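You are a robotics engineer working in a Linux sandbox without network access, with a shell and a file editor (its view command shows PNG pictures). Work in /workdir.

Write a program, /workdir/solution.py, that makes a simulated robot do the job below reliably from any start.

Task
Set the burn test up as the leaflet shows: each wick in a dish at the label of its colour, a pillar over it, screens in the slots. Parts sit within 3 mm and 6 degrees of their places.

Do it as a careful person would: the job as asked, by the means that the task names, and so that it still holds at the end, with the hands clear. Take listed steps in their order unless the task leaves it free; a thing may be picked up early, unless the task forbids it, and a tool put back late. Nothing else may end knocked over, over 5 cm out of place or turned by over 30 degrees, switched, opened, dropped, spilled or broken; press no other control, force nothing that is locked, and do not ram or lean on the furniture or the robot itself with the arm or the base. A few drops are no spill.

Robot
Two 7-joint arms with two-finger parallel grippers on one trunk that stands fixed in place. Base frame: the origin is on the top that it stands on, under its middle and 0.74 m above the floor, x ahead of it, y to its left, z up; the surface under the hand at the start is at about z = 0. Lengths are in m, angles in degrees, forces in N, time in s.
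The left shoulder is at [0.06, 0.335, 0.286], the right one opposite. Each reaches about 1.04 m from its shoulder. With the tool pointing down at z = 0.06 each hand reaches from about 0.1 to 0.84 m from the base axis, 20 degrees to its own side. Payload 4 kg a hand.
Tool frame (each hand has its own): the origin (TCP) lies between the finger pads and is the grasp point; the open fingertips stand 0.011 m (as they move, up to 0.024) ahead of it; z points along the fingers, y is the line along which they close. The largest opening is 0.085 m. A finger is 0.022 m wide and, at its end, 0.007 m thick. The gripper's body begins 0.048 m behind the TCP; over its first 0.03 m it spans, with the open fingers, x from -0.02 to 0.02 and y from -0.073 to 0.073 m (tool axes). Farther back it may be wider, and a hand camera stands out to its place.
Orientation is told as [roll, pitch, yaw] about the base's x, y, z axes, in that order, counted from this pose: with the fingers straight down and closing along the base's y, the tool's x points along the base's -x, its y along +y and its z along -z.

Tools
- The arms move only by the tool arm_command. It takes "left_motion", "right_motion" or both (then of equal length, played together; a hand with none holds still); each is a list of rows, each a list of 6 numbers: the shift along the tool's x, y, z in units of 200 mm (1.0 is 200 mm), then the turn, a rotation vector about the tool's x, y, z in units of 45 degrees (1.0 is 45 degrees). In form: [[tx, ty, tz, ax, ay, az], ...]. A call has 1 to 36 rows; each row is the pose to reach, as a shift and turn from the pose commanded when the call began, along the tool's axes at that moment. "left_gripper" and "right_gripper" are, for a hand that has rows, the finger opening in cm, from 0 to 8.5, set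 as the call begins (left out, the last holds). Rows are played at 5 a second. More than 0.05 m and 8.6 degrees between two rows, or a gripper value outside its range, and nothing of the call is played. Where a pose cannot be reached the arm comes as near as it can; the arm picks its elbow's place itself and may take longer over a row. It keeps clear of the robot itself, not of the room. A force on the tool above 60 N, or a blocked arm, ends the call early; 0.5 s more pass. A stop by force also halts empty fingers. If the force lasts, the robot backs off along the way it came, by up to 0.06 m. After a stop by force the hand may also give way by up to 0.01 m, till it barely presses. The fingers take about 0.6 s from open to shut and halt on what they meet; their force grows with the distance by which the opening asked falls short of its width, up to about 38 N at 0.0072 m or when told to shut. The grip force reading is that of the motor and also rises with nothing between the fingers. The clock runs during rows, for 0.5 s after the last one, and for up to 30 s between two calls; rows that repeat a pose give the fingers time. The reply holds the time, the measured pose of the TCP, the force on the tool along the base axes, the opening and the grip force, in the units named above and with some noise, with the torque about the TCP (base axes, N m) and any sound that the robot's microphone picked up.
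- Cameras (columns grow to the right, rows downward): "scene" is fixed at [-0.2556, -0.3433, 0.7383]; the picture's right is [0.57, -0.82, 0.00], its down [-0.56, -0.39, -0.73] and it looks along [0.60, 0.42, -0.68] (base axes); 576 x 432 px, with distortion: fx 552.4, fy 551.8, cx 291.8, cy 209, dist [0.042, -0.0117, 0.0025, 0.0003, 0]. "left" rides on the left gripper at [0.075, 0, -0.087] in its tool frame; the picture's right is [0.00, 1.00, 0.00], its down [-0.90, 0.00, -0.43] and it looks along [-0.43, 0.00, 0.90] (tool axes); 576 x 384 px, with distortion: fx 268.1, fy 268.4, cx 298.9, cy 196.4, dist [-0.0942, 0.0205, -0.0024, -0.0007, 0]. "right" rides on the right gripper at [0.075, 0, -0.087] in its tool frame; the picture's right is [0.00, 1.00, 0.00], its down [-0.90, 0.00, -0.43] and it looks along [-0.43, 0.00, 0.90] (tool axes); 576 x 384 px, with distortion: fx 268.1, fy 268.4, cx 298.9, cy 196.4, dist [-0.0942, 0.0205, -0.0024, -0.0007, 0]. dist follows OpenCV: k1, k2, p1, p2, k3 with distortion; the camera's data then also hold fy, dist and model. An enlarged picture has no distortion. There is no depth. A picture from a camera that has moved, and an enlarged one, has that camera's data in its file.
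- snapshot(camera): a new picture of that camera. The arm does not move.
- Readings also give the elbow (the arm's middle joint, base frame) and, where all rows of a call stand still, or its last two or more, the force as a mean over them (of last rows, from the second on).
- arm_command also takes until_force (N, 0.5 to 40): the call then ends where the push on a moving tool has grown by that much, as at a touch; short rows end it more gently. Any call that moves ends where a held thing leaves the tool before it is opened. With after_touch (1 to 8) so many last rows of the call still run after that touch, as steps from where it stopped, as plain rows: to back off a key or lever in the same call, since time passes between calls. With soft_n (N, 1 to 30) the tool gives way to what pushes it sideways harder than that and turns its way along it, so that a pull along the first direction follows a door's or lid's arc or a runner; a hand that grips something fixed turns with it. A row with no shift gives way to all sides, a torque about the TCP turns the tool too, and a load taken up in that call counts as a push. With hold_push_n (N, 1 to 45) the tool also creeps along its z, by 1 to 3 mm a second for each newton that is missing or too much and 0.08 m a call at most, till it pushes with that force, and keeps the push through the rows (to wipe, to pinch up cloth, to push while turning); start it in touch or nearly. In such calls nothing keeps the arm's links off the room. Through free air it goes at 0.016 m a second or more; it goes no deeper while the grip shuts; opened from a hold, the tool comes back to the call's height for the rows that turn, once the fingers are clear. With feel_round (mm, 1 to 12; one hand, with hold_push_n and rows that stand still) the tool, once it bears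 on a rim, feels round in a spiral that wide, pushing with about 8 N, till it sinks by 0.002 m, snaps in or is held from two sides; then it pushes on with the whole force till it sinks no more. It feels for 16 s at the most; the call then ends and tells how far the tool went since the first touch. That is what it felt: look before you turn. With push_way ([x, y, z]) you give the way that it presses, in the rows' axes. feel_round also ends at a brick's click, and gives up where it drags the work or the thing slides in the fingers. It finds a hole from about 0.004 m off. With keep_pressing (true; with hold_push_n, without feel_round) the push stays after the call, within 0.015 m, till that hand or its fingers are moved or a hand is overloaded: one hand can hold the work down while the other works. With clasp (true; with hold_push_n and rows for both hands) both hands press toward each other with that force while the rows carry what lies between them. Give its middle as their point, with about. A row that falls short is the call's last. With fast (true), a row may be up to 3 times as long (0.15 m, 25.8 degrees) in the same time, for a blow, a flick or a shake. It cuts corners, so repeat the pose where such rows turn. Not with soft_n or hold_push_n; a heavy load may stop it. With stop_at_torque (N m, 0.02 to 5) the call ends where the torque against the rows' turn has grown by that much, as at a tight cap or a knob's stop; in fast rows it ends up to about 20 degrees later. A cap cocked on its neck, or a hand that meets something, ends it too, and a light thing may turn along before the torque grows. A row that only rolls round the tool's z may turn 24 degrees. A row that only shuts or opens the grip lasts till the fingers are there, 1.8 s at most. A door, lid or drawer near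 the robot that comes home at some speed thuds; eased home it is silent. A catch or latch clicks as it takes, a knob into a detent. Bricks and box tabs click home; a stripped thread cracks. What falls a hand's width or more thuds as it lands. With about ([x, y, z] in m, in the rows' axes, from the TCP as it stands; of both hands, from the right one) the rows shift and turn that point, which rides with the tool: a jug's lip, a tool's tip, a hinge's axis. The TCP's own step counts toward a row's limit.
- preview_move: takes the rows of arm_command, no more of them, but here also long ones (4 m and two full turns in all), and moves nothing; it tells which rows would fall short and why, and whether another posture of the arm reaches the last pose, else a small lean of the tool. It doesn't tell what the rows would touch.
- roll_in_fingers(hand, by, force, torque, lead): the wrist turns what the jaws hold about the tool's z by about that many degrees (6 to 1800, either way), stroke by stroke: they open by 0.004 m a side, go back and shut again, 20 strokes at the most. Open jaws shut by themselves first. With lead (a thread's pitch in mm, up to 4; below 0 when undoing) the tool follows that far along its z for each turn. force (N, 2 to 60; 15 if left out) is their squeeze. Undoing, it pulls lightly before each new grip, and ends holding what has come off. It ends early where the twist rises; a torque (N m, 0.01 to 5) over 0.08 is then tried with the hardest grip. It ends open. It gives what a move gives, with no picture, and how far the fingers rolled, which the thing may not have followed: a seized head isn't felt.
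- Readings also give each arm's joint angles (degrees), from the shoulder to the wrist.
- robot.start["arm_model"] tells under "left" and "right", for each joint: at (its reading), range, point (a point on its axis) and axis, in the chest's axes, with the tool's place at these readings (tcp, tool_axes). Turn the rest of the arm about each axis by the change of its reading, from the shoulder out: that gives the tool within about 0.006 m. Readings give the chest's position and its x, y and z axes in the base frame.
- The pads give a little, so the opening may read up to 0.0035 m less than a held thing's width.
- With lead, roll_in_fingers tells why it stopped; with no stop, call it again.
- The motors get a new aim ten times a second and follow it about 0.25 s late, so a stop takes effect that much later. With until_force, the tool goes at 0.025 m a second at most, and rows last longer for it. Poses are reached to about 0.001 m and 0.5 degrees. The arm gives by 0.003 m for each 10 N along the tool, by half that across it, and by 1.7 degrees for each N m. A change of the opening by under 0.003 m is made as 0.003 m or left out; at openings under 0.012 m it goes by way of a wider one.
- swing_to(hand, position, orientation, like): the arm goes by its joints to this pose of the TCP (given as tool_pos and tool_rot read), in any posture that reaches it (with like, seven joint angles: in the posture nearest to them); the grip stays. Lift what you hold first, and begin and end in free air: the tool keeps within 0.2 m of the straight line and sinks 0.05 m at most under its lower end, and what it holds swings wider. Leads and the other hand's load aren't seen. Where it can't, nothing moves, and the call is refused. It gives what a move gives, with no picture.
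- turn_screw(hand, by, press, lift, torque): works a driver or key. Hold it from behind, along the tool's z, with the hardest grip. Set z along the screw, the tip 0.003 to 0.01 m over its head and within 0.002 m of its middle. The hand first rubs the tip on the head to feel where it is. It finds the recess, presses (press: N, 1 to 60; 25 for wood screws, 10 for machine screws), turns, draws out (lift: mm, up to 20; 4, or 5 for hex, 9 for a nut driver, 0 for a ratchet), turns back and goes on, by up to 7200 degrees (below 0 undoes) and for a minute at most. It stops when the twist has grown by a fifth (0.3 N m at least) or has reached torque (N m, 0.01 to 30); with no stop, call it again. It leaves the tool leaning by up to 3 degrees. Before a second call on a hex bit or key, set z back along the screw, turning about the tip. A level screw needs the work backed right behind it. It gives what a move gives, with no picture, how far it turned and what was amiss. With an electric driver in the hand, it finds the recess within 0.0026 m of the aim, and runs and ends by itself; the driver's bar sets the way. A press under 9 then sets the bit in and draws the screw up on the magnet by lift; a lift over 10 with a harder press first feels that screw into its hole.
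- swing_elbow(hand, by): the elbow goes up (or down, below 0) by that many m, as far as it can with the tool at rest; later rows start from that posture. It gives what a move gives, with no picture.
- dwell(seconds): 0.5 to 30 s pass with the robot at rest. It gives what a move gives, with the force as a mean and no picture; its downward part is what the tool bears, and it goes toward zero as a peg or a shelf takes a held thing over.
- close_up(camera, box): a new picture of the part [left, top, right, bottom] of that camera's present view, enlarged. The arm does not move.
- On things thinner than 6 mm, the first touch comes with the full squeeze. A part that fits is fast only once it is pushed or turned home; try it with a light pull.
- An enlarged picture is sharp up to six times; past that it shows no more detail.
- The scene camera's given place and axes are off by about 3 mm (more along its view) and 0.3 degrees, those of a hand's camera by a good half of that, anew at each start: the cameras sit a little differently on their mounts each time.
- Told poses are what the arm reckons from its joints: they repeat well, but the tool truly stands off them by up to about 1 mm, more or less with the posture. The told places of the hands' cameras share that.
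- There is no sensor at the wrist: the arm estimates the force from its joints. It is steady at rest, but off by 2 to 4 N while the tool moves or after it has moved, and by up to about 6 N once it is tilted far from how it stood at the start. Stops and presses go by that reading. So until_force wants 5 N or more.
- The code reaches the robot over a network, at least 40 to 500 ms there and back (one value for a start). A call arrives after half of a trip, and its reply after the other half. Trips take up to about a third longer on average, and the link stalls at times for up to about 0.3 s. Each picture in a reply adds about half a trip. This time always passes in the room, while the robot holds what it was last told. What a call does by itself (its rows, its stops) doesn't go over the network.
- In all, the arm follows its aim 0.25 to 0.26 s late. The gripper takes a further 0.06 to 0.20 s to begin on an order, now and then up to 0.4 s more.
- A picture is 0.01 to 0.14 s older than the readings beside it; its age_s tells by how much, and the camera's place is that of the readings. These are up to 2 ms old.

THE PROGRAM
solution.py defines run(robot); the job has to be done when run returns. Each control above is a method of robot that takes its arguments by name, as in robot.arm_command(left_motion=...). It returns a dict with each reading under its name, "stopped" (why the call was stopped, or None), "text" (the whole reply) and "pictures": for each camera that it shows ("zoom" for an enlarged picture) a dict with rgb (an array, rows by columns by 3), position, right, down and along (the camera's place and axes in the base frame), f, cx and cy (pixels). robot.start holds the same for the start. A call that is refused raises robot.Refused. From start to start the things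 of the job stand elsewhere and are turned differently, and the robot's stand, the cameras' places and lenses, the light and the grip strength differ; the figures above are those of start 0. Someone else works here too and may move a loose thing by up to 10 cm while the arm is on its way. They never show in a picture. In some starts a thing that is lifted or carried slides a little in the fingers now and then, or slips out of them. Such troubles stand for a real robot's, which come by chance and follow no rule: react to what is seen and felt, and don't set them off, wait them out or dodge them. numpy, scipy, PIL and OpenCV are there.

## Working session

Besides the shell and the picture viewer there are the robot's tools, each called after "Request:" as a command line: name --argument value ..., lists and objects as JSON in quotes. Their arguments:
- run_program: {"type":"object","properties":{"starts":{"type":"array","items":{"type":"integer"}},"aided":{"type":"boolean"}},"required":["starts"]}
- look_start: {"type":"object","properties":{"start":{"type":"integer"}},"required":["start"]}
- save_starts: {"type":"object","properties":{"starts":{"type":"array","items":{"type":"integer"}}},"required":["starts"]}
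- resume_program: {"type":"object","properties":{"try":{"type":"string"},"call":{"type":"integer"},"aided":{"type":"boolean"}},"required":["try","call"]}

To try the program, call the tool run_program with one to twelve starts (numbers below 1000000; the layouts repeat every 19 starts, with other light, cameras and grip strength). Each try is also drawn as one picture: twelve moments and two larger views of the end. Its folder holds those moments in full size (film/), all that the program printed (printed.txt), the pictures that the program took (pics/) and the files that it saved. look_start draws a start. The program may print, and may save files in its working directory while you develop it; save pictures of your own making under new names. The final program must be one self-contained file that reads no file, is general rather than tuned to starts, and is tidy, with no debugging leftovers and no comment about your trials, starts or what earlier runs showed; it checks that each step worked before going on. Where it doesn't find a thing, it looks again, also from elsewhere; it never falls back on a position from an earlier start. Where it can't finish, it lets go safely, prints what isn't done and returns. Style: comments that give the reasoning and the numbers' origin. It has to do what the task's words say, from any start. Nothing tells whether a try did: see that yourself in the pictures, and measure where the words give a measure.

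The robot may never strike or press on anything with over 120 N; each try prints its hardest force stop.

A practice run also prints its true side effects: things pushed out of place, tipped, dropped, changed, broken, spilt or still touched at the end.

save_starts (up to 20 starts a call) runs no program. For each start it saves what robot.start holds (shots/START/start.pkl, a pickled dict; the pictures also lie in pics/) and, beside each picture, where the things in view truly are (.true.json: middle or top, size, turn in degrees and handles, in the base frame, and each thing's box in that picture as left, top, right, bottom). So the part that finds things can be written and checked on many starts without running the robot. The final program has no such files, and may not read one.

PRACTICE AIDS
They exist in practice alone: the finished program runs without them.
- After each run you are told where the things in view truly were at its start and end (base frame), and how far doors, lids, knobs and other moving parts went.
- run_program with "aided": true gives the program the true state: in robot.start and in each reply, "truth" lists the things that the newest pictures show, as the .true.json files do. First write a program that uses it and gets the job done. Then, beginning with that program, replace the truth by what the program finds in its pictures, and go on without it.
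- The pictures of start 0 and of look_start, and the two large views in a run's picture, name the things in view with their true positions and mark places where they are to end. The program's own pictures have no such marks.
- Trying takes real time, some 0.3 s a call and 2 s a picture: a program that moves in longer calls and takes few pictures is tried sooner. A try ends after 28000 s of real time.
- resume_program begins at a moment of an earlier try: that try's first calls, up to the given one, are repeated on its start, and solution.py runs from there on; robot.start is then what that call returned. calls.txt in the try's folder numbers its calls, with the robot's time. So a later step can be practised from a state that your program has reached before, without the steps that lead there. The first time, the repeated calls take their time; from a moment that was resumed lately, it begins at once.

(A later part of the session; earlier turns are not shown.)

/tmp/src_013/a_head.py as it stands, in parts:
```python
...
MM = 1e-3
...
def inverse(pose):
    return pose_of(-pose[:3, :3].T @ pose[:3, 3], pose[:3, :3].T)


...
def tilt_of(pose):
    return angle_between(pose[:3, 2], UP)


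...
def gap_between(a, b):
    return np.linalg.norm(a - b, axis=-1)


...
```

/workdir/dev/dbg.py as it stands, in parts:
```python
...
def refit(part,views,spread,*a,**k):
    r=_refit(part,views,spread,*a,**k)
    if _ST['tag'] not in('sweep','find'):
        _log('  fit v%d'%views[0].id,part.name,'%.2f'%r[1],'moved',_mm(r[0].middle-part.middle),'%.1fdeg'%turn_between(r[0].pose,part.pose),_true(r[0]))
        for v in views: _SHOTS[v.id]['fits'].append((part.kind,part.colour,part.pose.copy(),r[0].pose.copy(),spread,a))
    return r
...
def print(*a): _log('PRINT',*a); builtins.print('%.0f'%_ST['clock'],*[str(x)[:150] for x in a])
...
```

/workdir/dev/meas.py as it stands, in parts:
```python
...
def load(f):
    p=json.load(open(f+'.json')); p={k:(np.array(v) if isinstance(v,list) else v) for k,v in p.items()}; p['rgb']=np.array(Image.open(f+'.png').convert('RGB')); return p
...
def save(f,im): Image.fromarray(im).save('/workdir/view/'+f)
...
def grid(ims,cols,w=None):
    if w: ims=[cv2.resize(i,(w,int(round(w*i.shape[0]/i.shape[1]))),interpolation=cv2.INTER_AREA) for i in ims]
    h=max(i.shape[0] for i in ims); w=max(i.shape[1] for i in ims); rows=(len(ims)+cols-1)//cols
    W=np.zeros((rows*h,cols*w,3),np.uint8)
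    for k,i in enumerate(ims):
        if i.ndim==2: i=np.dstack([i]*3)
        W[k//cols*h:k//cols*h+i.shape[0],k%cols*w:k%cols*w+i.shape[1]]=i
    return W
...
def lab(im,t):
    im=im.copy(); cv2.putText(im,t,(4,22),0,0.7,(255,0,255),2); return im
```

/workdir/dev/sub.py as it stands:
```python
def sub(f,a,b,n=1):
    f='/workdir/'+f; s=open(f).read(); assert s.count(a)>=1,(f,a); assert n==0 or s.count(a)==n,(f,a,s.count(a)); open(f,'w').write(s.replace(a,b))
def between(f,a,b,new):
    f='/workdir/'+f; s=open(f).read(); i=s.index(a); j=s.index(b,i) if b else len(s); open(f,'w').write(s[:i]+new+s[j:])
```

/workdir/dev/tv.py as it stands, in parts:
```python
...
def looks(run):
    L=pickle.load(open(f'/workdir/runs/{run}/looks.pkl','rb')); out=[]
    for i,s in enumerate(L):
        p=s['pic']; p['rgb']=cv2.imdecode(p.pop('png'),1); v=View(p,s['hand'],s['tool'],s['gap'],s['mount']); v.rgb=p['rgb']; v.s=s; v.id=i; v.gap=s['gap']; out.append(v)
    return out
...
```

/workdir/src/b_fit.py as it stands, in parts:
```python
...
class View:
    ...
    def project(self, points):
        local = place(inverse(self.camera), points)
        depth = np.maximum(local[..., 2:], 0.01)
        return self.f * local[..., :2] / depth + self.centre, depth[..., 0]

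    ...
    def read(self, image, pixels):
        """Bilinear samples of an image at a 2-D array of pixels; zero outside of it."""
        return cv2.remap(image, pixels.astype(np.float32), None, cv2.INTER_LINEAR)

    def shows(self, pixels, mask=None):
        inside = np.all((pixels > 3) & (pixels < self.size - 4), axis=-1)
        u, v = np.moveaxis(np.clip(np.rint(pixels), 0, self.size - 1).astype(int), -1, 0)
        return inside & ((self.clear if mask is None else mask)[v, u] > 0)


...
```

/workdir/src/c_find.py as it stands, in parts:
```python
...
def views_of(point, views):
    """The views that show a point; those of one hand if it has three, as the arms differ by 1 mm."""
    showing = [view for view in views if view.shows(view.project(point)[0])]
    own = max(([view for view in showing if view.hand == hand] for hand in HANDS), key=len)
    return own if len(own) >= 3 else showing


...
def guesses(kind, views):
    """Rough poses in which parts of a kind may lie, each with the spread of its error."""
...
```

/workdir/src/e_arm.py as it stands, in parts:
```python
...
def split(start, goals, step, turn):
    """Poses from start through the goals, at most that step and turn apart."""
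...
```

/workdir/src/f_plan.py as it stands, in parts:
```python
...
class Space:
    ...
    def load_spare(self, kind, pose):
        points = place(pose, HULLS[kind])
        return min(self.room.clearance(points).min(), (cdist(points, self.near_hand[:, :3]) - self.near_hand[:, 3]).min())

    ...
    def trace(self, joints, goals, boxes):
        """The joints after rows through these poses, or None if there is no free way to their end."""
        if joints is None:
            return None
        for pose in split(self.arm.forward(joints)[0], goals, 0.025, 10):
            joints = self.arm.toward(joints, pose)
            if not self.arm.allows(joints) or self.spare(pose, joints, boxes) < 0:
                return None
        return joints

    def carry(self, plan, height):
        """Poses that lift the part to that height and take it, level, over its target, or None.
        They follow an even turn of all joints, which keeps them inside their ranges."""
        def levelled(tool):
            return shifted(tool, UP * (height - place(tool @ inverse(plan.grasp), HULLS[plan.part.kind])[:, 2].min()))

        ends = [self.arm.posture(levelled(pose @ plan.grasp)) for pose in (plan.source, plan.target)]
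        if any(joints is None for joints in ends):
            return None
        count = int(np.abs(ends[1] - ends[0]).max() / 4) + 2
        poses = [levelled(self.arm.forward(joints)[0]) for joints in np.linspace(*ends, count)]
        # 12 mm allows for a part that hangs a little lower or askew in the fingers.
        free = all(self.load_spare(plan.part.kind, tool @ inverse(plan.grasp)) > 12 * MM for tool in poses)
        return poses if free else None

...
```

```bash
cd /workdir; cat > dev/wh.py <<'E'
# when did things move? usage: wh.py run name
import pickle,sys,numpy as np
L=pickle.load(open(f'/workdir/runs/{sys.argv[1]}/looks.pkl','rb')); last=None
for i,s in enumerate(L):
    for t in s['truth'] or []:
        if sys.argv[2] in t['name']:
            c=np.array(t['centre'])
            if last is None or np.abs(c-last).max()>0.0015: print(i,s['tag'],c.round(4),t['tilt'])
            last=c
E
python3 dev/wh.py 014_start5 'blue test'; python3 dev/wh.py 014_start0 'blue test'; awk '/PLAN pillar/{n++} n==3' runs/014_start5/log.txt | head -30 | cut -c1-190;  awk '/PLAN pillar/{n++} n==3' runs/014_start0/log.txt | head -22 | cut -c1-190
```

```text
0 sweep [0.463 0.386 0.043] 0
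35 blue wick [0.212 0.148 0.14 ] 1
36 blue wick [0.212 0.148 0.074] 1
37 blue wick [0.212 0.147 0.053] 0
51 pillar [0.199 0.158 0.054] 28
53 pillar [0.182 0.168 0.041] 67
0 sweep [0.378 0.495 0.008] 93
32 blue wick [0.23  0.165 0.093] 1
33 blue wick [0.229 0.168 0.073] 1
34 blue wick [0.228 0.167 0.053] 0
54 pillar [0.217 0.18  0.054] 28
56 pillar [0.203 0.193 0.041] 67
 400.9 PLAN pillar right lean 10 tilt 0 cost 0.7 [ 274.1 -228.9   35. ] -> [211.6 147.6  48. ] 
 404.3    mv#182 l [318.9 157.6 160.2] e [-0.3  0.1  0.2] 0.1deg F [-2.2  2.1 -0.5] gap 85.1 q [ 53  20  24 116  -8  56  11] 
 409.3    swing#183 l [330. 520. 360.] dq 9
 412.0    swing#184 r [ 283.4 -223.5  160. ] dq 1
 413.4    mv#185 r [ 283.5 -223.5  109. ] e [0.1 0.  0.5] 0.0deg F [1.9 0.1 0.5] gap 84.8 q [ 25  19  -1 130   2  41   2] 
 413.4   fit v50 pillar 0.83 moved [-0.   0.2 -0.6] 0.4deg err [-0.9  0.3 -0.6] tilt 0.4/0
 415.7    mv#187 r [ 284.  -222.9  107.6] e [ 0.2  0.2 -0.3] 0.2deg F [0.8 0.1 0.5] gap 52.0 q [ 25  20  -1 129   2  41   2] 
 418.8    mv#188 r [ 275.3 -227.5   58.6] e [-0.7  0.1 -0.1] 0.2deg F [1.1 1.6 0.9] gap 52.0 q [ 26  27  -1 134   2  30   1] 
 421.5    mv#189 r [ 275.4 -227.3   58.8] e [-0.6  0.3  0.1] 0.1deg F [1.1 1.6 1.3] gap 38.0 q [ 26  27  -1 134   2  30   2] 
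 428.6    mv#190 r [211.1 149.8 110. ] e [-1.2  0.3 -0.3] 0.2deg F [ 1.4  2.2 -0.1] gap 38.0 q [ 66  45 -12  79   8  67  -9] 
 428.6   fit v51 pillar 0.89 moved [-0.6  0.2 -0.2] 0.5deg err [-1.2  0.  -0.4] tilt 0.2/1
 428.6   slab v51 0.90 n124 [ 0.1  0.2 -0.1] 0.02deg
 430.4    mv#192 r [211.3 149.4 142.5] e [-0.1 -0.   0.2] 0.4deg F [ 1.5  1.5 -0.5] gap 38.0 q [ 65  43 -12  77   8  71  -9] 
 430.4   fit v52 pillar 0.92 moved [-0.   0.1 -0. ] 0.2deg err [-1.3  0.1 -0.6] tilt 0.2/1
 430.4   slab v52 0.89 n140 [-0.1 -0.  -0. ] 0.01deg
 432.2    mv#194 r [211.3 149.4 142.4] e [0.1 0.2 0.1] 0.3deg F [ 2.   2.  -0.5] gap 38.0 q [ 65  43 -12  77   8  71  -9] 
 439.6    mv#195 r [211.5 149.2  85.1] e [ 0.3  0.  14.8] 0.2deg F [0.5 1.  1.7] gap 38.0 q [ 66  47 -12  80   9  64 -10] TOUCH
 439.6   lower -> 12.8
 440.9    mv#196 r [211.4 148.6 147.8] e [-0.1 -0.6  0.5] 0.0deg F [ 2.1  3.4 -0.3] gap 38.0 q [ 65  42 -13  77   8  72  -9] 
 440.9   fit v53 pillar 0.91 moved [-0.1 -0.1 -0. ] 0.1deg err [-1.6  0.3 -0.1] tilt 0.2/1
 440.9   slab v53 0.91 n150 [-0.2 -0.  -0. ] 0.00deg
 442.8    mv#198 r [211.3 148.7 142. ] e [-0.5 -0.3 -0.3] 0.4deg F [1.3 1.6 0.2] gap 38.0 q [ 65  43 -13  77   8  71  -9] 
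 442.8   fit v54 pillar 0.94 moved [0.  0.1 0. ] 0.1deg err [-0.6  0.1 -0.7] tilt 0.2/1
 442.8   slab v54 0.89 n138 [-0.1 -0.  -0. ] 0.00deg
 444.7    mv#200 r [211.3 148.7 141.9] e [-0.6 -0.2 -0.4] 0.4deg F [1.2 1.6 0.3] gap 38.0 q [ 65  43 -13  77   8  71  -9] 
 452.0    mv#201 r [211.7 148.9  84.9] e [-0.2  0.  14.1] 0.4deg F [3.5 1.  2.3] gap 38.0 q [ 65  47 -12  80   9  64  -9] TOUCH
 452.0   lower -> 12.6
 453.4    mv#202 r [212.1 148.5 147.2] e [ 0.4 -0.4 -0.1] 0.3deg F [-0.6  0.8 -0.4] gap 38.0 q [ 65  42 -13  77   8  72  -9] 
 453.4   fit v55 pillar 0.92 moved [-0.  -0.1  0. ] 0.0deg err [-1.2 -0.6 -0.3] tilt 0.0/1
 453.4   slab v55 0.90 n150 [-0.3 -0.  -0. ] 0.01deg
 408.3 PLAN pillar left lean 0 tilt 0 cost 0.1 [ 167.5 -122.3   26. ] -> [427.7 157.4  48. ] 
 410.4    mv#188 r [354.3 108.7 160.1] e [-0.3 -0.4  0.1] 0.3deg F [ 2.   1.6 -1. ] gap 85.1 q [ 31  44   7 104 -74  68 -35] 
 415.1    swing#189 r [ 360. -300.  360.] dq 5
 420.9    swing#190 l [ 167.5 -122.3  160. ] dq 2
 422.1    mv#191 l [ 167.5 -122.6   98.3] e [-0.  -0.3 -0.4] 0.1deg F [-0.8 -0.9 -0.5] gap 85.1 q [ 75  35  -2 100   2  45  -3] 
 422.1   fit v49 pillar 0.92 moved [-0.   0.7 -0.1] 0.1deg err [ 0.5  0.5 -0.1] tilt 0.1/0
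 424.0    mv#193 l [ 167.5 -122.4   98.7] e [-0.  -0.7  0.1] 0.3deg F [-0.8 -1.2 -0.1] gap 52.2 q [ 75  35  -2 100   2  45  -3] 
 427.0    mv#194 l [ 167.3 -121.5   48.3] e [-0.2  0.1 -0.3] 0.2deg F [ 0.2 -0.1 -0.5] gap 52.2 q [ 75  40  -2 102   2  38  -3] 
 428.8    mv#195 l [ 167.3 -121.5   48.4] e [-0.2  0.1 -0.2] 0.2deg F [ 0.2 -0.2 -0.2] gap 38.1 q [ 75  40  -2 102   2  38  -3] 
 435.8    mv#196 l [427.3 157.9 152.9] e [-0.4  0.5 -0.8] 0.3deg F [ 0.1 -0.5 -1.7] gap 38.1 q [ 37  24  16 108  -9  49   2] 
 435.8   fit v50 pillar 0.87 moved [-0.2 -0.4 -0.1] 0.2deg err [-0.1  0.3 -0.4] tilt 0.4/1
 435.8   slab v50 0.83 n139 [-0.3  0.2  0. ] 0.00deg
 437.2    mv#198 l [427.2 157.9 140.3] e [-0.1  0.  -0.2] 0.3deg F [ 0.9 -1.7 -0.9] gap 38.1 q [ 37  25  16 109  -9  46   2] 
 437.2   fit v51 pillar 0.88 moved [-0.  -0.1  0. ] 0.0deg err [ 0.   0.9 -0.8] tilt 0.4/1
 437.2   slab v51 0.78 n141 [ 0.1  0.2 -0. ] 0.00deg
 438.6    mv#200 l [428.2 157.9 141.1] e [ 0.5 -0.   0.6] 0.3deg F [ 0.9 -2.4 -0.6] gap 38.1 q [ 37  25  16 109  -9  47   2] 
 446.6    mv#201 l [427.8 157.6  70.3] e [ 0.1 -0.3  2.5] 0.4deg F [-1.5 -1.1  3.3] gap 38.1 q [ 34  33  13 113 -12  35   5] 
 446.6   lower -> -0.2
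 448.8    mv#202 l [427.7 157.7  70.3] e [-0.  -0.2  2.5] 0.3deg F [-1.  -1.  -1.2] gap 52.2 q [ 34  33  13 113 -12  35   5] 
 450.6    mv#203 l [428. 158. 118.] e [0.2 0.  0.2] 0.4deg F [-0.8  0.7 -0.5] gap 52.2 q [ 36  27  15 111 -10  43   3] 
 452.6    mv#204 l [427.9 158.  117.8] e [ 0.1  0.  -0. ] 0.3deg F [-1.   0.8 -0.3] gap 85.1 q [ 36  28  15 111 -10  43   3] 
 452.6   slab v52 0.80 n285 [-0.3  0.3 -0. ] 0.01deg
```

```bash
cd /workdir; python3 - <<'E'
exec(open('dev/sub.py').read())
sub('src/f_plan.py','''        free = all(self.load_spare(plan.part.kind, tool @ inverse(plan.grasp)) > 12 * MM for tool in poses)
''','''        way = split(poses[0] @ inverse(plan.grasp), poses @ inverse(plan.grasp), 10 * MM, 6)
        free = all(self.load_spare(plan.part.kind, pose) > 12 * MM for pose in reversed(way))
''')
sub('src/f_plan.py','goals, 0.025, 10):','goals, 0.015, 8):')
E
sed -n '/Trouble: a blue/,$p' runs/014_start0/log.txt | grep -v "fit v.* \(dish\|pillar\)\|slab v" | sed -n 8,40p | cut -c1-200
cat > /tmp/v1.py <<'E'
exec(open('dev/tv.py').read())
ims=[]
for run in ('014_start5','014_start0'):
    L=looks(run)
    idx=[v.id for v in L if v.s['tag']=='check'][:3]; print(idx,[ (v.id,v.s['tag']) for v in L if v.id>idx[0]-13 and v.id<idx[0]+4])
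    t=[t for t in L[idx[0]].s['truth'] if 'blue test' in t['name']][0]; c=np.array(t['centre'])
    for v in [v for v in L[idx[0]-12:idx[0]+3] if v.shows(v.project(c)[0])][-6:]:
        u=v.project(c)[0]; k=0.13*v.f/v.project(c)[1]
        ims.append(lab(cv2.resize(cv2.getRectSubPix(v.rgb,(int(k),int(k)),tuple(u)),(220,220),interpolation=cv2.INTER_CUBIC),str(v.id)))
save('a.png',grid(ims,6))
E
python3 /tmp/v1.py
```

```text
 704.2 SURVEY [('pillar', [319.0, -145.0, 35.0], 0), ('screen', [384.0, -145.0, 56.0], 2), ('screen', [449.0, -145.0, 56.0], 1)]
 704.2 PRINT Trouble: a blue wick is not in sight
 724.5    swing#329 l [440. 480. 320.] dq 1
 741.6    swing#344 r [ 440. -160.  320.] dq 0
 756.7 CHECK
 765.9    swing#358 l [328.2 170.6 200. ] dq 3
 771.4    swing#360 l [328.2 170.6 200. ] dq 2
 776.8    swing#362 l [328.2 170.6 200. ] dq 4
 776.8 SURVEY [('blue wick', [100.0, 786.0, 12.0], 68), ('pillar', [319.0, -145.0, 35.0], 0), ('screen', [384.0, -145.0, 56.0], 1), ('screen', [449.0, -144.0, 56.0], 2)]
 776.8 PLAN blue wick left lean 50 tilt 68 cost 1.8 [ 99.9 785.6  11.5] -> [227.9 167.7  53. ] 
 798.5    swing#364 l [118.9 764.7 160. ] dq 3
 799.9    mv#365 l [118.5 764.4  75.9] e [-0.4 -0.3 -0.5] 0.2deg F [ 0.8  0.3 -1.1] gap 85.1 q [-62  33   9 119  40  24 -62] 
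 799.9   fit v111 blue wick 0.41 moved [ 1.4 -2.4 -0.1] 4.4deg err [-102.7  589.2  -29.6] tilt 68.1/67
 801.9    mv#367 l [118.8 761.   76.4] e [ 0.5 -0.  -0.1] 0.2deg F [ 0.4  0.3 -1.1] gap 18.5 q [-62  32  10 121  42  22 -60] 
 804.8    mv#368 l [108.5 773.3  39.6] e [ 2.2 -2.1  7.5] 0.3deg F [ 1.3 -0.4  1.6] gap 18.5 q [-60  38  14 120  44  15 -62] TOUCH
 806.4    mv#369 l [108.5 773.3  39.6] e [0. 0. 0.] 0.0deg F [ 0.9 -0.1  1.1] gap 18.5 q [-60  38  14 121  44  15 -62] 
 808.1    mv#370 l [120.2 758.9  85.2] e [-0.6 -0.1 -0.7] 0.2deg F [ 1.4  0.5 -0.9] gap 18.5 q [-62  31   9 121  40  23 -58] 
 810.1    mv#371 l [120.4 759.   84.9] e [-0.4  0.  -1. ] 0.1deg F [ 1.3  0.4 -1.3] gap 85.1 q [-62  31   9 121  40  23 -58] 
 810.1 PRINT Trouble: the left arm was stopped: stopped in row 10 (left hand): the force on the tool changed by as much as was asked; the commanded pose now lies on the row's line, as far along as the
 815.6    swing#373 l [440. 480. 320.] dq 1
 834.2    swing#388 r [ 440. -160.  320.] dq 0
 848.9 CHECK
 858.2    swing#402 l [328.2 170.6 200. ] dq 0
 863.7    swing#404 l [328.2 170.6 200. ] dq 2
 869.1    swing#406 l [328.2 170.6 200. ] dq 4
 869.1 SURVEY [('pillar', [319.0, -146.0, 35.0], 0), ('screen', [449.0, -145.0, 56.0], 2), ('screen', [384.0, -145.0, 56.0], 2)]
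 869.1 PRINT Trouble: a blue wick is not in sight
 886.2    mv#408 l [327.8 170.7 320.2] e [-0.4  0.1  0.2] 0.2deg F [-1.4  0.7 -0.4] gap 85.1 q [ 26   1  -4 103   0  76  49] 
 887.2    mv#409 r [ 359.7 -299.9  360.2] e [-0.3  0.1  0.2] 0.2deg F [-0.4  0.9 -0.3] gap 85.1 q [25 -2 19 99  0 83 -6] 
 887.2 PRINT Not done: blue wick, pillar, screen, screen
[75, 76, 77] [(63, 'sweep'), (64, 'sweep'), (65, 'sweep'), (66, 'sweep'), (67, 'sweep'), (68, 'sweep'), (69, 'sweep'), (70, 'sweep'), (71, 'sweep'), (72, 'sweep'), (73, 'sweep'), (74, 'sweep'), (75, 'check'), (76, 'check'), (77, 'check'), (78, 'sweep')]
[78, 79, 80] [(66, 'sweep'), (67, 'sweep'), (68, 'sweep'), (69, 'sweep'), (70, 'sweep'), (71, 'sweep'), (72, 'sweep'), (73, 'sweep'), (74, 'sweep'), (75, 'sweep'), (76, 'sweep'), (77, 'sweep'), (78, 'check'), (79, 'check'), (80, 'check'), (81, 'sweep')]
```

View /workdir/view/a.png

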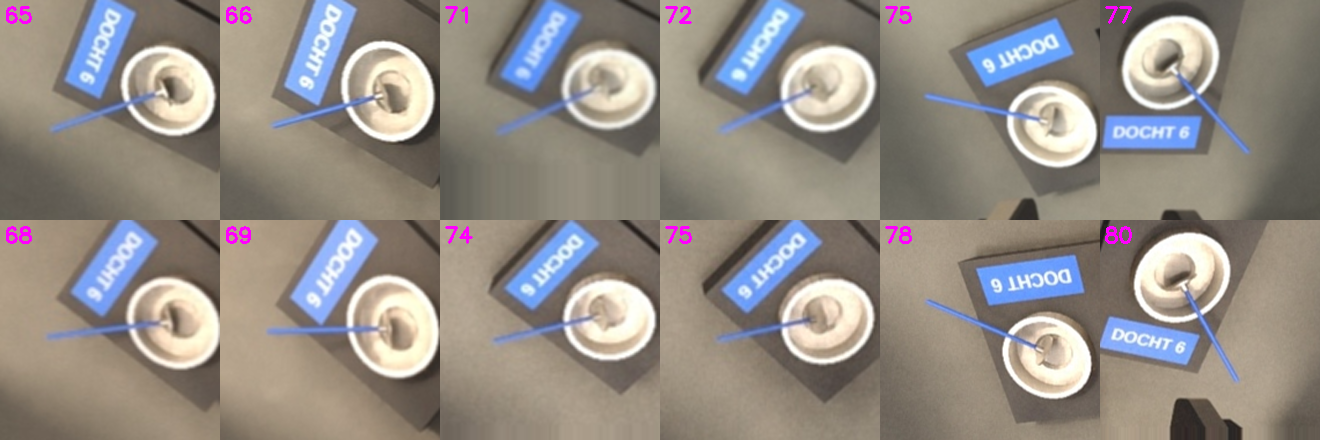

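```bash
cd /workdir; cat > /tmp/v4.py <<'E'
exec(open('dev/tv.py').read())
for run in ('014_start5','014_start0'):
    L=looks(run)
    idx=[v.id for v in L if v.s['tag']=='check'][::3]
    for i in idx:
        V=L[i-12:i]
        t=[t for t in L[i].s['truth'] if 'blue test' in t['name']][0]; c=np.array(t['centre'])
        t0=time.time(); G=[(g,s) for g,s in guesses('wick',V) if g.colour=='blue' and gap_between(g.middle,c)<0.04]
        o=[]
        for g,s in G:
            p,sc=refit(g,views_of(g.middle,V),s); p,sc2=refit(p,views_of(g.middle,V),s)
            o.append('t%d d%d>%d %.2f %.2f'%(tilt_of(g.pose),1000*gap_between(g.middle,c),1000*gap_between(p.middle,c),sc,sc2))
        print(run,i,t['tilt'],len(views_of(c,V)),o)
E
python3 /tmp/v4.py; cat runs/01[34]*/log.txt | grep "fit v" | awk '{k=$4; s=$5; if (k=="red"||k=="green"||k=="blue"){k=$5;s=$6}; print k,s}' | sort | awk '{a[$1]=a[$1]" "$2} END{for(k in a) print k, substr(a[k],1,160)}'
```

```text
014_start5 75 69 3 ['t0 d34>31 0.27 0.27', 't0 d34>37 0.15 0.15', 't97 d29>27 0.30 0.30', 't97 d34>33 0.26 0.25']
014_start5 90 69 3 ['t0 d36>35 0.15 0.15', 't0 d28>28 0.07 0.07', 't97 d35>31 0.31 0.31', 't97 d39>28 0.29 0.28', 't97 d37>41 0.28 0.30']
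014_start5 105 69 4 ['t0 d15>8 0.17 0.27', 't0 d31>22 0.17 0.26', 't97 d38>43 0.29 0.36']
014_start5 120 69 3 ['t0 d34>30 0.27 0.28', 't0 d34>32 0.14 0.13', 't97 d29>25 0.33 0.34', 't97 d34>33 0.26 0.26']
014_start0 78 67 3 ['t0 d36>36 0.11 0.12', 't97 d29>28 0.26 0.27', 't97 d34>47 0.36 0.45']
014_start0 93 67 3 ['t0 d37>33 0.16 0.16', 't0 d28>28 0.12 0.12', 't97 d36>41 0.30 0.30']
014_start0 108 67 4 ['t0 d26>25 0.13 0.13', 't0 d32>26 0.17 0.30', 't97 d37>42 0.29 0.28']
014_start0 124 67 3 ['t0 d36>36 0.11 0.13', 't97 d33>33 0.31 0.32', 't97 d37>36 0.21 0.21', 't97 d29>29 0.25 0.26', 't97 d34>34 0.23 0.23']
wick  0.33 0.33 0.41 0.49 0.53 0.53 0.62 0.64 0.72 0.74 0.76 0.77 0.78 0.79 0.79 0.80 0.80 0.81 0.81 0.82 0.82 0.82 0.83 0.83 0.84 0.84 0.84 0.85 0.85 0.86 0.86 0.86
screen  0.57 0.58 0.58 0.58 0.58 0.59 0.62 0.63 0.64 0.65 0.65 0.65 0.65 0.66 0.66 0.66 0.66 0.66 0.69 0.70 0.70 0.71 0.71 0.72 0.73 0.73 0.73 0.73 0.74 0.74 0.75 0.75
pillar  0.62 0.63 0.64 0.64 0.65 0.66 0.67 0.67 0.67 0.68 0.68 0.68 0.69 0.69 0.69 0.69 0.70 0.71 0.71 0.71 0.71 0.72 0.72 0.72 0.72 0.73 0.73 0.73 0.73 0.74 0.74 0.75
dish  0.65 0.66 0.69 0.70 0.71 0.72 0.72 0.72 0.72 0.73 0.73 0.73 0.73 0.75 0.75 0.75 0.76 0.76 0.76 0.76 0.76 0.77 0.77 0.77 0.77 0.78 0.78 0.78 0.78 0.78 0.79 0.79
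```

```bash
cd /workdir; cat dev/tfind.py dev/mkstate.py; grep -h "fit v.*wick 0\.[3-7]" runs/01[34]*/log.txt | cut -c1-120; grep -B1 -A12 "PLAN screen" runs/014_start7/log.txt | cut -c1-10 | head -0;  sed -n '/PLAN screen/,$p' runs/014_start7/log.txt | cut -c1-150 | head -34
```

```text
exec(open('dev/tv.py').read())
kinds=sys.argv[1].split(',')
for s in (eval(sys.argv[2]) if len(sys.argv)>2 else range(19)):
    d,V,M,P=calib(s); W=[v for v in V if v.tag=='wide']; TP=trueparts(d['truth'])
    for kind in kinds:
        t=time.time(); o=[]
        for p in find_parts(kind,W)[:4]:
            q=min([q for q in TP if q.kind==kind],key=lambda q:gap_between(q.middle,p.middle)); e=gap_between(q.middle,p.middle)*1000
            o.append('%.2f '%p.score+('e%.1f t%d/%d%s'%(e,round(tilt_of(p.pose)),q.t['tilt'],' COL' if p.colour!=q.colour else '')+(' h%d/%d'%(np.degrees(np.arctan2(p.pose[1,2],p.pose[0,2])),q.t['yaw']) if q.t['tilt']>80 else '') if e<15 else 'FALSE(%d,%d,%d)'%tuple(p.middle*1000)))
        print(s,kind,' | '.join(o),'%.1fs'%(time.time()-t))
# perception results per layout, cached for planner tests
exec(open('dev/tv.py').read())
for s in eval(sys.argv[1]):
    d,V,M,P=calib(s); W=[v for v in V if v.tag=='wide']
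    parts=[]
    for k,n in (('dish',3),('wick',3),('pillar',3),('screen',2)): parts+=find_parts(k,W)[:n]
    pickle.dump(dict(slab=P['left'],parts=[(p.kind,p.pose,p.colour) for p in parts]),open(f'/tmp/state{s}.pkl','wb'))
 282.2   fit v35 blue wick 0.79 moved [-0.1  0.   0.2] 0.2deg err [ 0.3 -0.4 -0.9] tilt 0.4/0
 293.4   fit v36 blue wick 0.53 moved [ 0.1 -0.2 -0.5] 0.8deg err [ 0.8 -0.3 -0.5] tilt 0.8/0
 219.6   fit v31 blue wick 0.74 moved [-0.2  0.4 -0.3] 0.2deg err [ 0.2  0.8 -1.4] tilt 93.6/93
 239.3   fit v33 blue wick 0.72 moved [ 0.2 -0.3 -0.1] 0.1deg err [-0.8  1.3  0.2] tilt 0.0/1
 250.5   fit v34 blue wick 0.53 moved [ 0.1  0.7 -0.4] 1.8deg err [-0.2  1.7 -0.2] tilt 1.8/0
 629.7   fit v78 blue wick 0.33 moved [2.4 2.  0.3] 8.2deg err [ 26.4 -24.1  12.5] tilt 8.2/67
 799.9   fit v111 blue wick 0.41 moved [ 1.4 -2.4 -0.1] 4.4deg err [-102.7  589.2  -29.6] tilt 68.1/67
 260.6   fit v33 blue wick 0.78 moved [-0.8  0.4 -0.4] 0.2deg err [0.2 0.1 0.4] tilt 97.5/97
 276.2   fit v34 blue wick 0.62 moved [ 1.2  0.  -0.9] 0.6deg err [-0.3 -0.4 -0.2] tilt 1.0/0
 277.1   fit v35 blue wick 0.64 moved [-0.7  0.4  0.1] 2.1deg err [-1.7 -0.  -0.3] tilt 1.9/1
 286.8   fit v36 blue wick 0.49 moved [ 1.1 -1.4 -0.6] 0.5deg err [ 0.6 -0.3 -0.6] tilt 0.5/0
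 235.9   fit v32 green wick 0.77 moved [ 0.2 -0.1  0.3] 0.1deg err [ 0.2 -0.5  0. ] tilt 0.3/1
 597.8   fit v75 blue wick 0.33 moved [1.  1.5 1.3] 6.6deg err [ 30.5 -19.1  13.5] tilt 6.5/69
 208.2   fit v31 blue wick 0.76 moved [-0.6  0.2 -0.4] 0.1deg err [ 0.2  0.9 -0.6] tilt 0.2/1
 219.7   fit v33 blue wick 0.79 moved [ 1.1  0.8 -0.2] 1.1deg err [ 0.5  0.8 -0.1] tilt 1.1/0
 377.0 PLAN screen right lean 0 tilt 1 cost 0.4 [383.7 -44.5  56.3] -> [298.  201.9  56.5] 
 378.5    mv#200 r [253.5 199.  159.9] e [-0.3 -0.  -0.1] 0.2deg F [ 1.   2.1 -0.3] gap 85.1 q [66 49 -6 59  3 82 -9] 
 382.2    swing#201 r [381.3 -44.5 160. ] dq 1
 383.1    mv#202 r [381.1 -44.6 147.9] e [-0.2 -0.1  0.1] 0.3deg F [0.6 0.5 0.1] gap 85.1 q [ 42  26  -1 104   2  48  47] 
 383.1   fit v54 screen 0.77 moved [-0.5 -0.6 -1.1] 0.2deg err [-0.9 -0.1 -1.8] tilt 1.4/2 yaw -89.9/-90.0
 384.7    mv#204 r [380.  -45.5 146.7] e [-0.9 -0.   0. ] 0.2deg F [-0.5  1.4  0.2] gap 18.4 q [ 42  26  -1 105   2  47  47] 
 387.4    mv#205 r [381.8 -45.1  96.4] e [-0.3  0.2 -0.3] 0.2deg F [0.5 2.5 0.4] gap 18.4 q [ 42  31   0 108   1  39  47] 
 389.3    mv#206 r [382.1 -45.2  96.6] e [-0.   0.1 -0.1] 0.3deg F [2.1 2.6 0.6] gap 2.9 q [ 42  31   1 108   1  39  47] 
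 394.0    mv#207 r [298.  201.8 134.5] e [ 0.  -0.1  0.5] 0.1deg F [1.9 0.9 0.6] gap 2.9 q [64 46 -4 70  4 64 40] 
 394.0   fit v55 screen 0.85 moved [-0.3 -0.1  0.2] 0.4deg err [-0.3 -0.1 -1. ] tilt 0.1/0 yaw -71.5/-72.0
 394.0   slab v55 0.76 n293 [-0.4  0.1 -0.1] 0.01deg
 395.3    mv#209 r [292.4 216.3 124. ] e [-0.1 -0.2  0.2] 0.1deg F [1.4 0.5 0.1] gap 2.9 q [70 55 -1 54  8 81 35] 
 395.3   fit v56 screen 0.80 moved [ 0.1 -0.2 -0. ] 0.2deg err [ 0.3 -0.2 -1.5] tilt 11.8/12 yaw -72.0/-73.0
 395.3   slab v56 0.63 n302 [-0.2 -0.1 -0. ] 0.01deg
 396.4    mv#211 r [292.3 216.3 124.2] e [-0.4 -0.4  0.3] 0.3deg F [1.3 0.2 0.3] gap 2.9 q [70 55 -1 54  8 81 35] 
 398.7    mv#212 r [292.3 216.2 113. ] e [-0.4 -0.5  0.3] 0.2deg F [1.6 0.7 0.3] gap 2.9 q [70 56 -1 54  8 80 35] 
 398.7   lower -> -1.9
 403.0    mv#213 r [297.4 202.9 104.6] e [0.  0.7 0. ] 0.3deg F [ 1.1  1.3 -1. ] gap 2.9 q [63 48 -5 72  4 61 39] 
 405.1    mv#214 r [297.5 202.6  96.8] e [0.1 0.4 1.2] 0.2deg F [0.8 0.9 3.2] gap 2.9 q [63 48 -5 72  4 60 39] 
 405.1   lower -> -0.8
 406.9    mv#215 r [297.5 202.4  95.9] e [0.1 0.2 0.3] 0.2deg F [0.7 2.3 1.3] gap 17.9 q [63 48 -5 72  4 60 39] 
 408.4    mv#216 r [298.1 202.4 145.9] e [0.6 0.2 0.3] 0.2deg F [-0.9  1.6 -1.2] gap 17.9 q [64 45 -4 69  3 66 40] 
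 410.4    mv#217 r [297.8 202.1 145.8] e [ 0.3 -0.1  0.2] 0.2deg F [-0.2  2.   0. ] gap 85.1 q [64 45 -4 69  3 66 40] 
 410.4   slab v57 0.77 n315 [-0.3 -0.1 -0. ] 0.01deg
 410.4   fit v57 screen 0.66 moved [ 0.4 -1.2 -0.4] 1.4deg err [-0.4 -1.6 -1. ] tilt 1.4/0 yaw 107.6/-72.0
 410.4 PLAN screen left lean 0 tilt 2 cost 0.5 [448.8 -44.7  55.7] -> [393.1 232.7  56.5] 
 411.9    mv#219 r [297.6 201.8 160.3] e [ 0.1 -0.4  0.3] 0.2deg F [1.  1.9 1.8] gap 85.1 q [64 44 -4 68  3 68 40] 
 415.4    swing#220 r [ 360. -300.  360.] dq 5
 419.8    swing#221 l [446.  -44.4 160. ] dq 1
 420.7    mv#222 l [445.8 -44.6 147.1] e [-0.2 -0.2 -0.1] 0.1deg F [-1.6 -0.1 -0.6] gap 85.1 q [44 38 -1 82  2 58 44] 
 420.7   fit v58 screen 0.66 moved [-0.4  0.7 -0.6] 0.9deg err [ 0.3  1.  -1.9] tilt 1.2/2 yaw -90.5/-90.0
 422.3    mv#224 l [446.  -43.7 146.6] e [-0.4  0.   0. ] 0.1deg F [0.3 1.  0.4] gap 17.6 q [43 38 -2 82  2 58 45] 
 425.0    mv#225 l [447.6 -43.8  96. ] e [ 0.1  0.1 -0.6] 0.1deg F [-1.2 -0.4  1.2] gap 17.6 q [43 42 -2 85  2 52 45] 
 426.8    mv#226 l [447.4 -43.5  96.3] e [-0.1  0.4 -0.3] 0.1deg F [-1.4 -0.2  0.9] gap 2.9 q [43 42 -2 85  2 52 45] 
```

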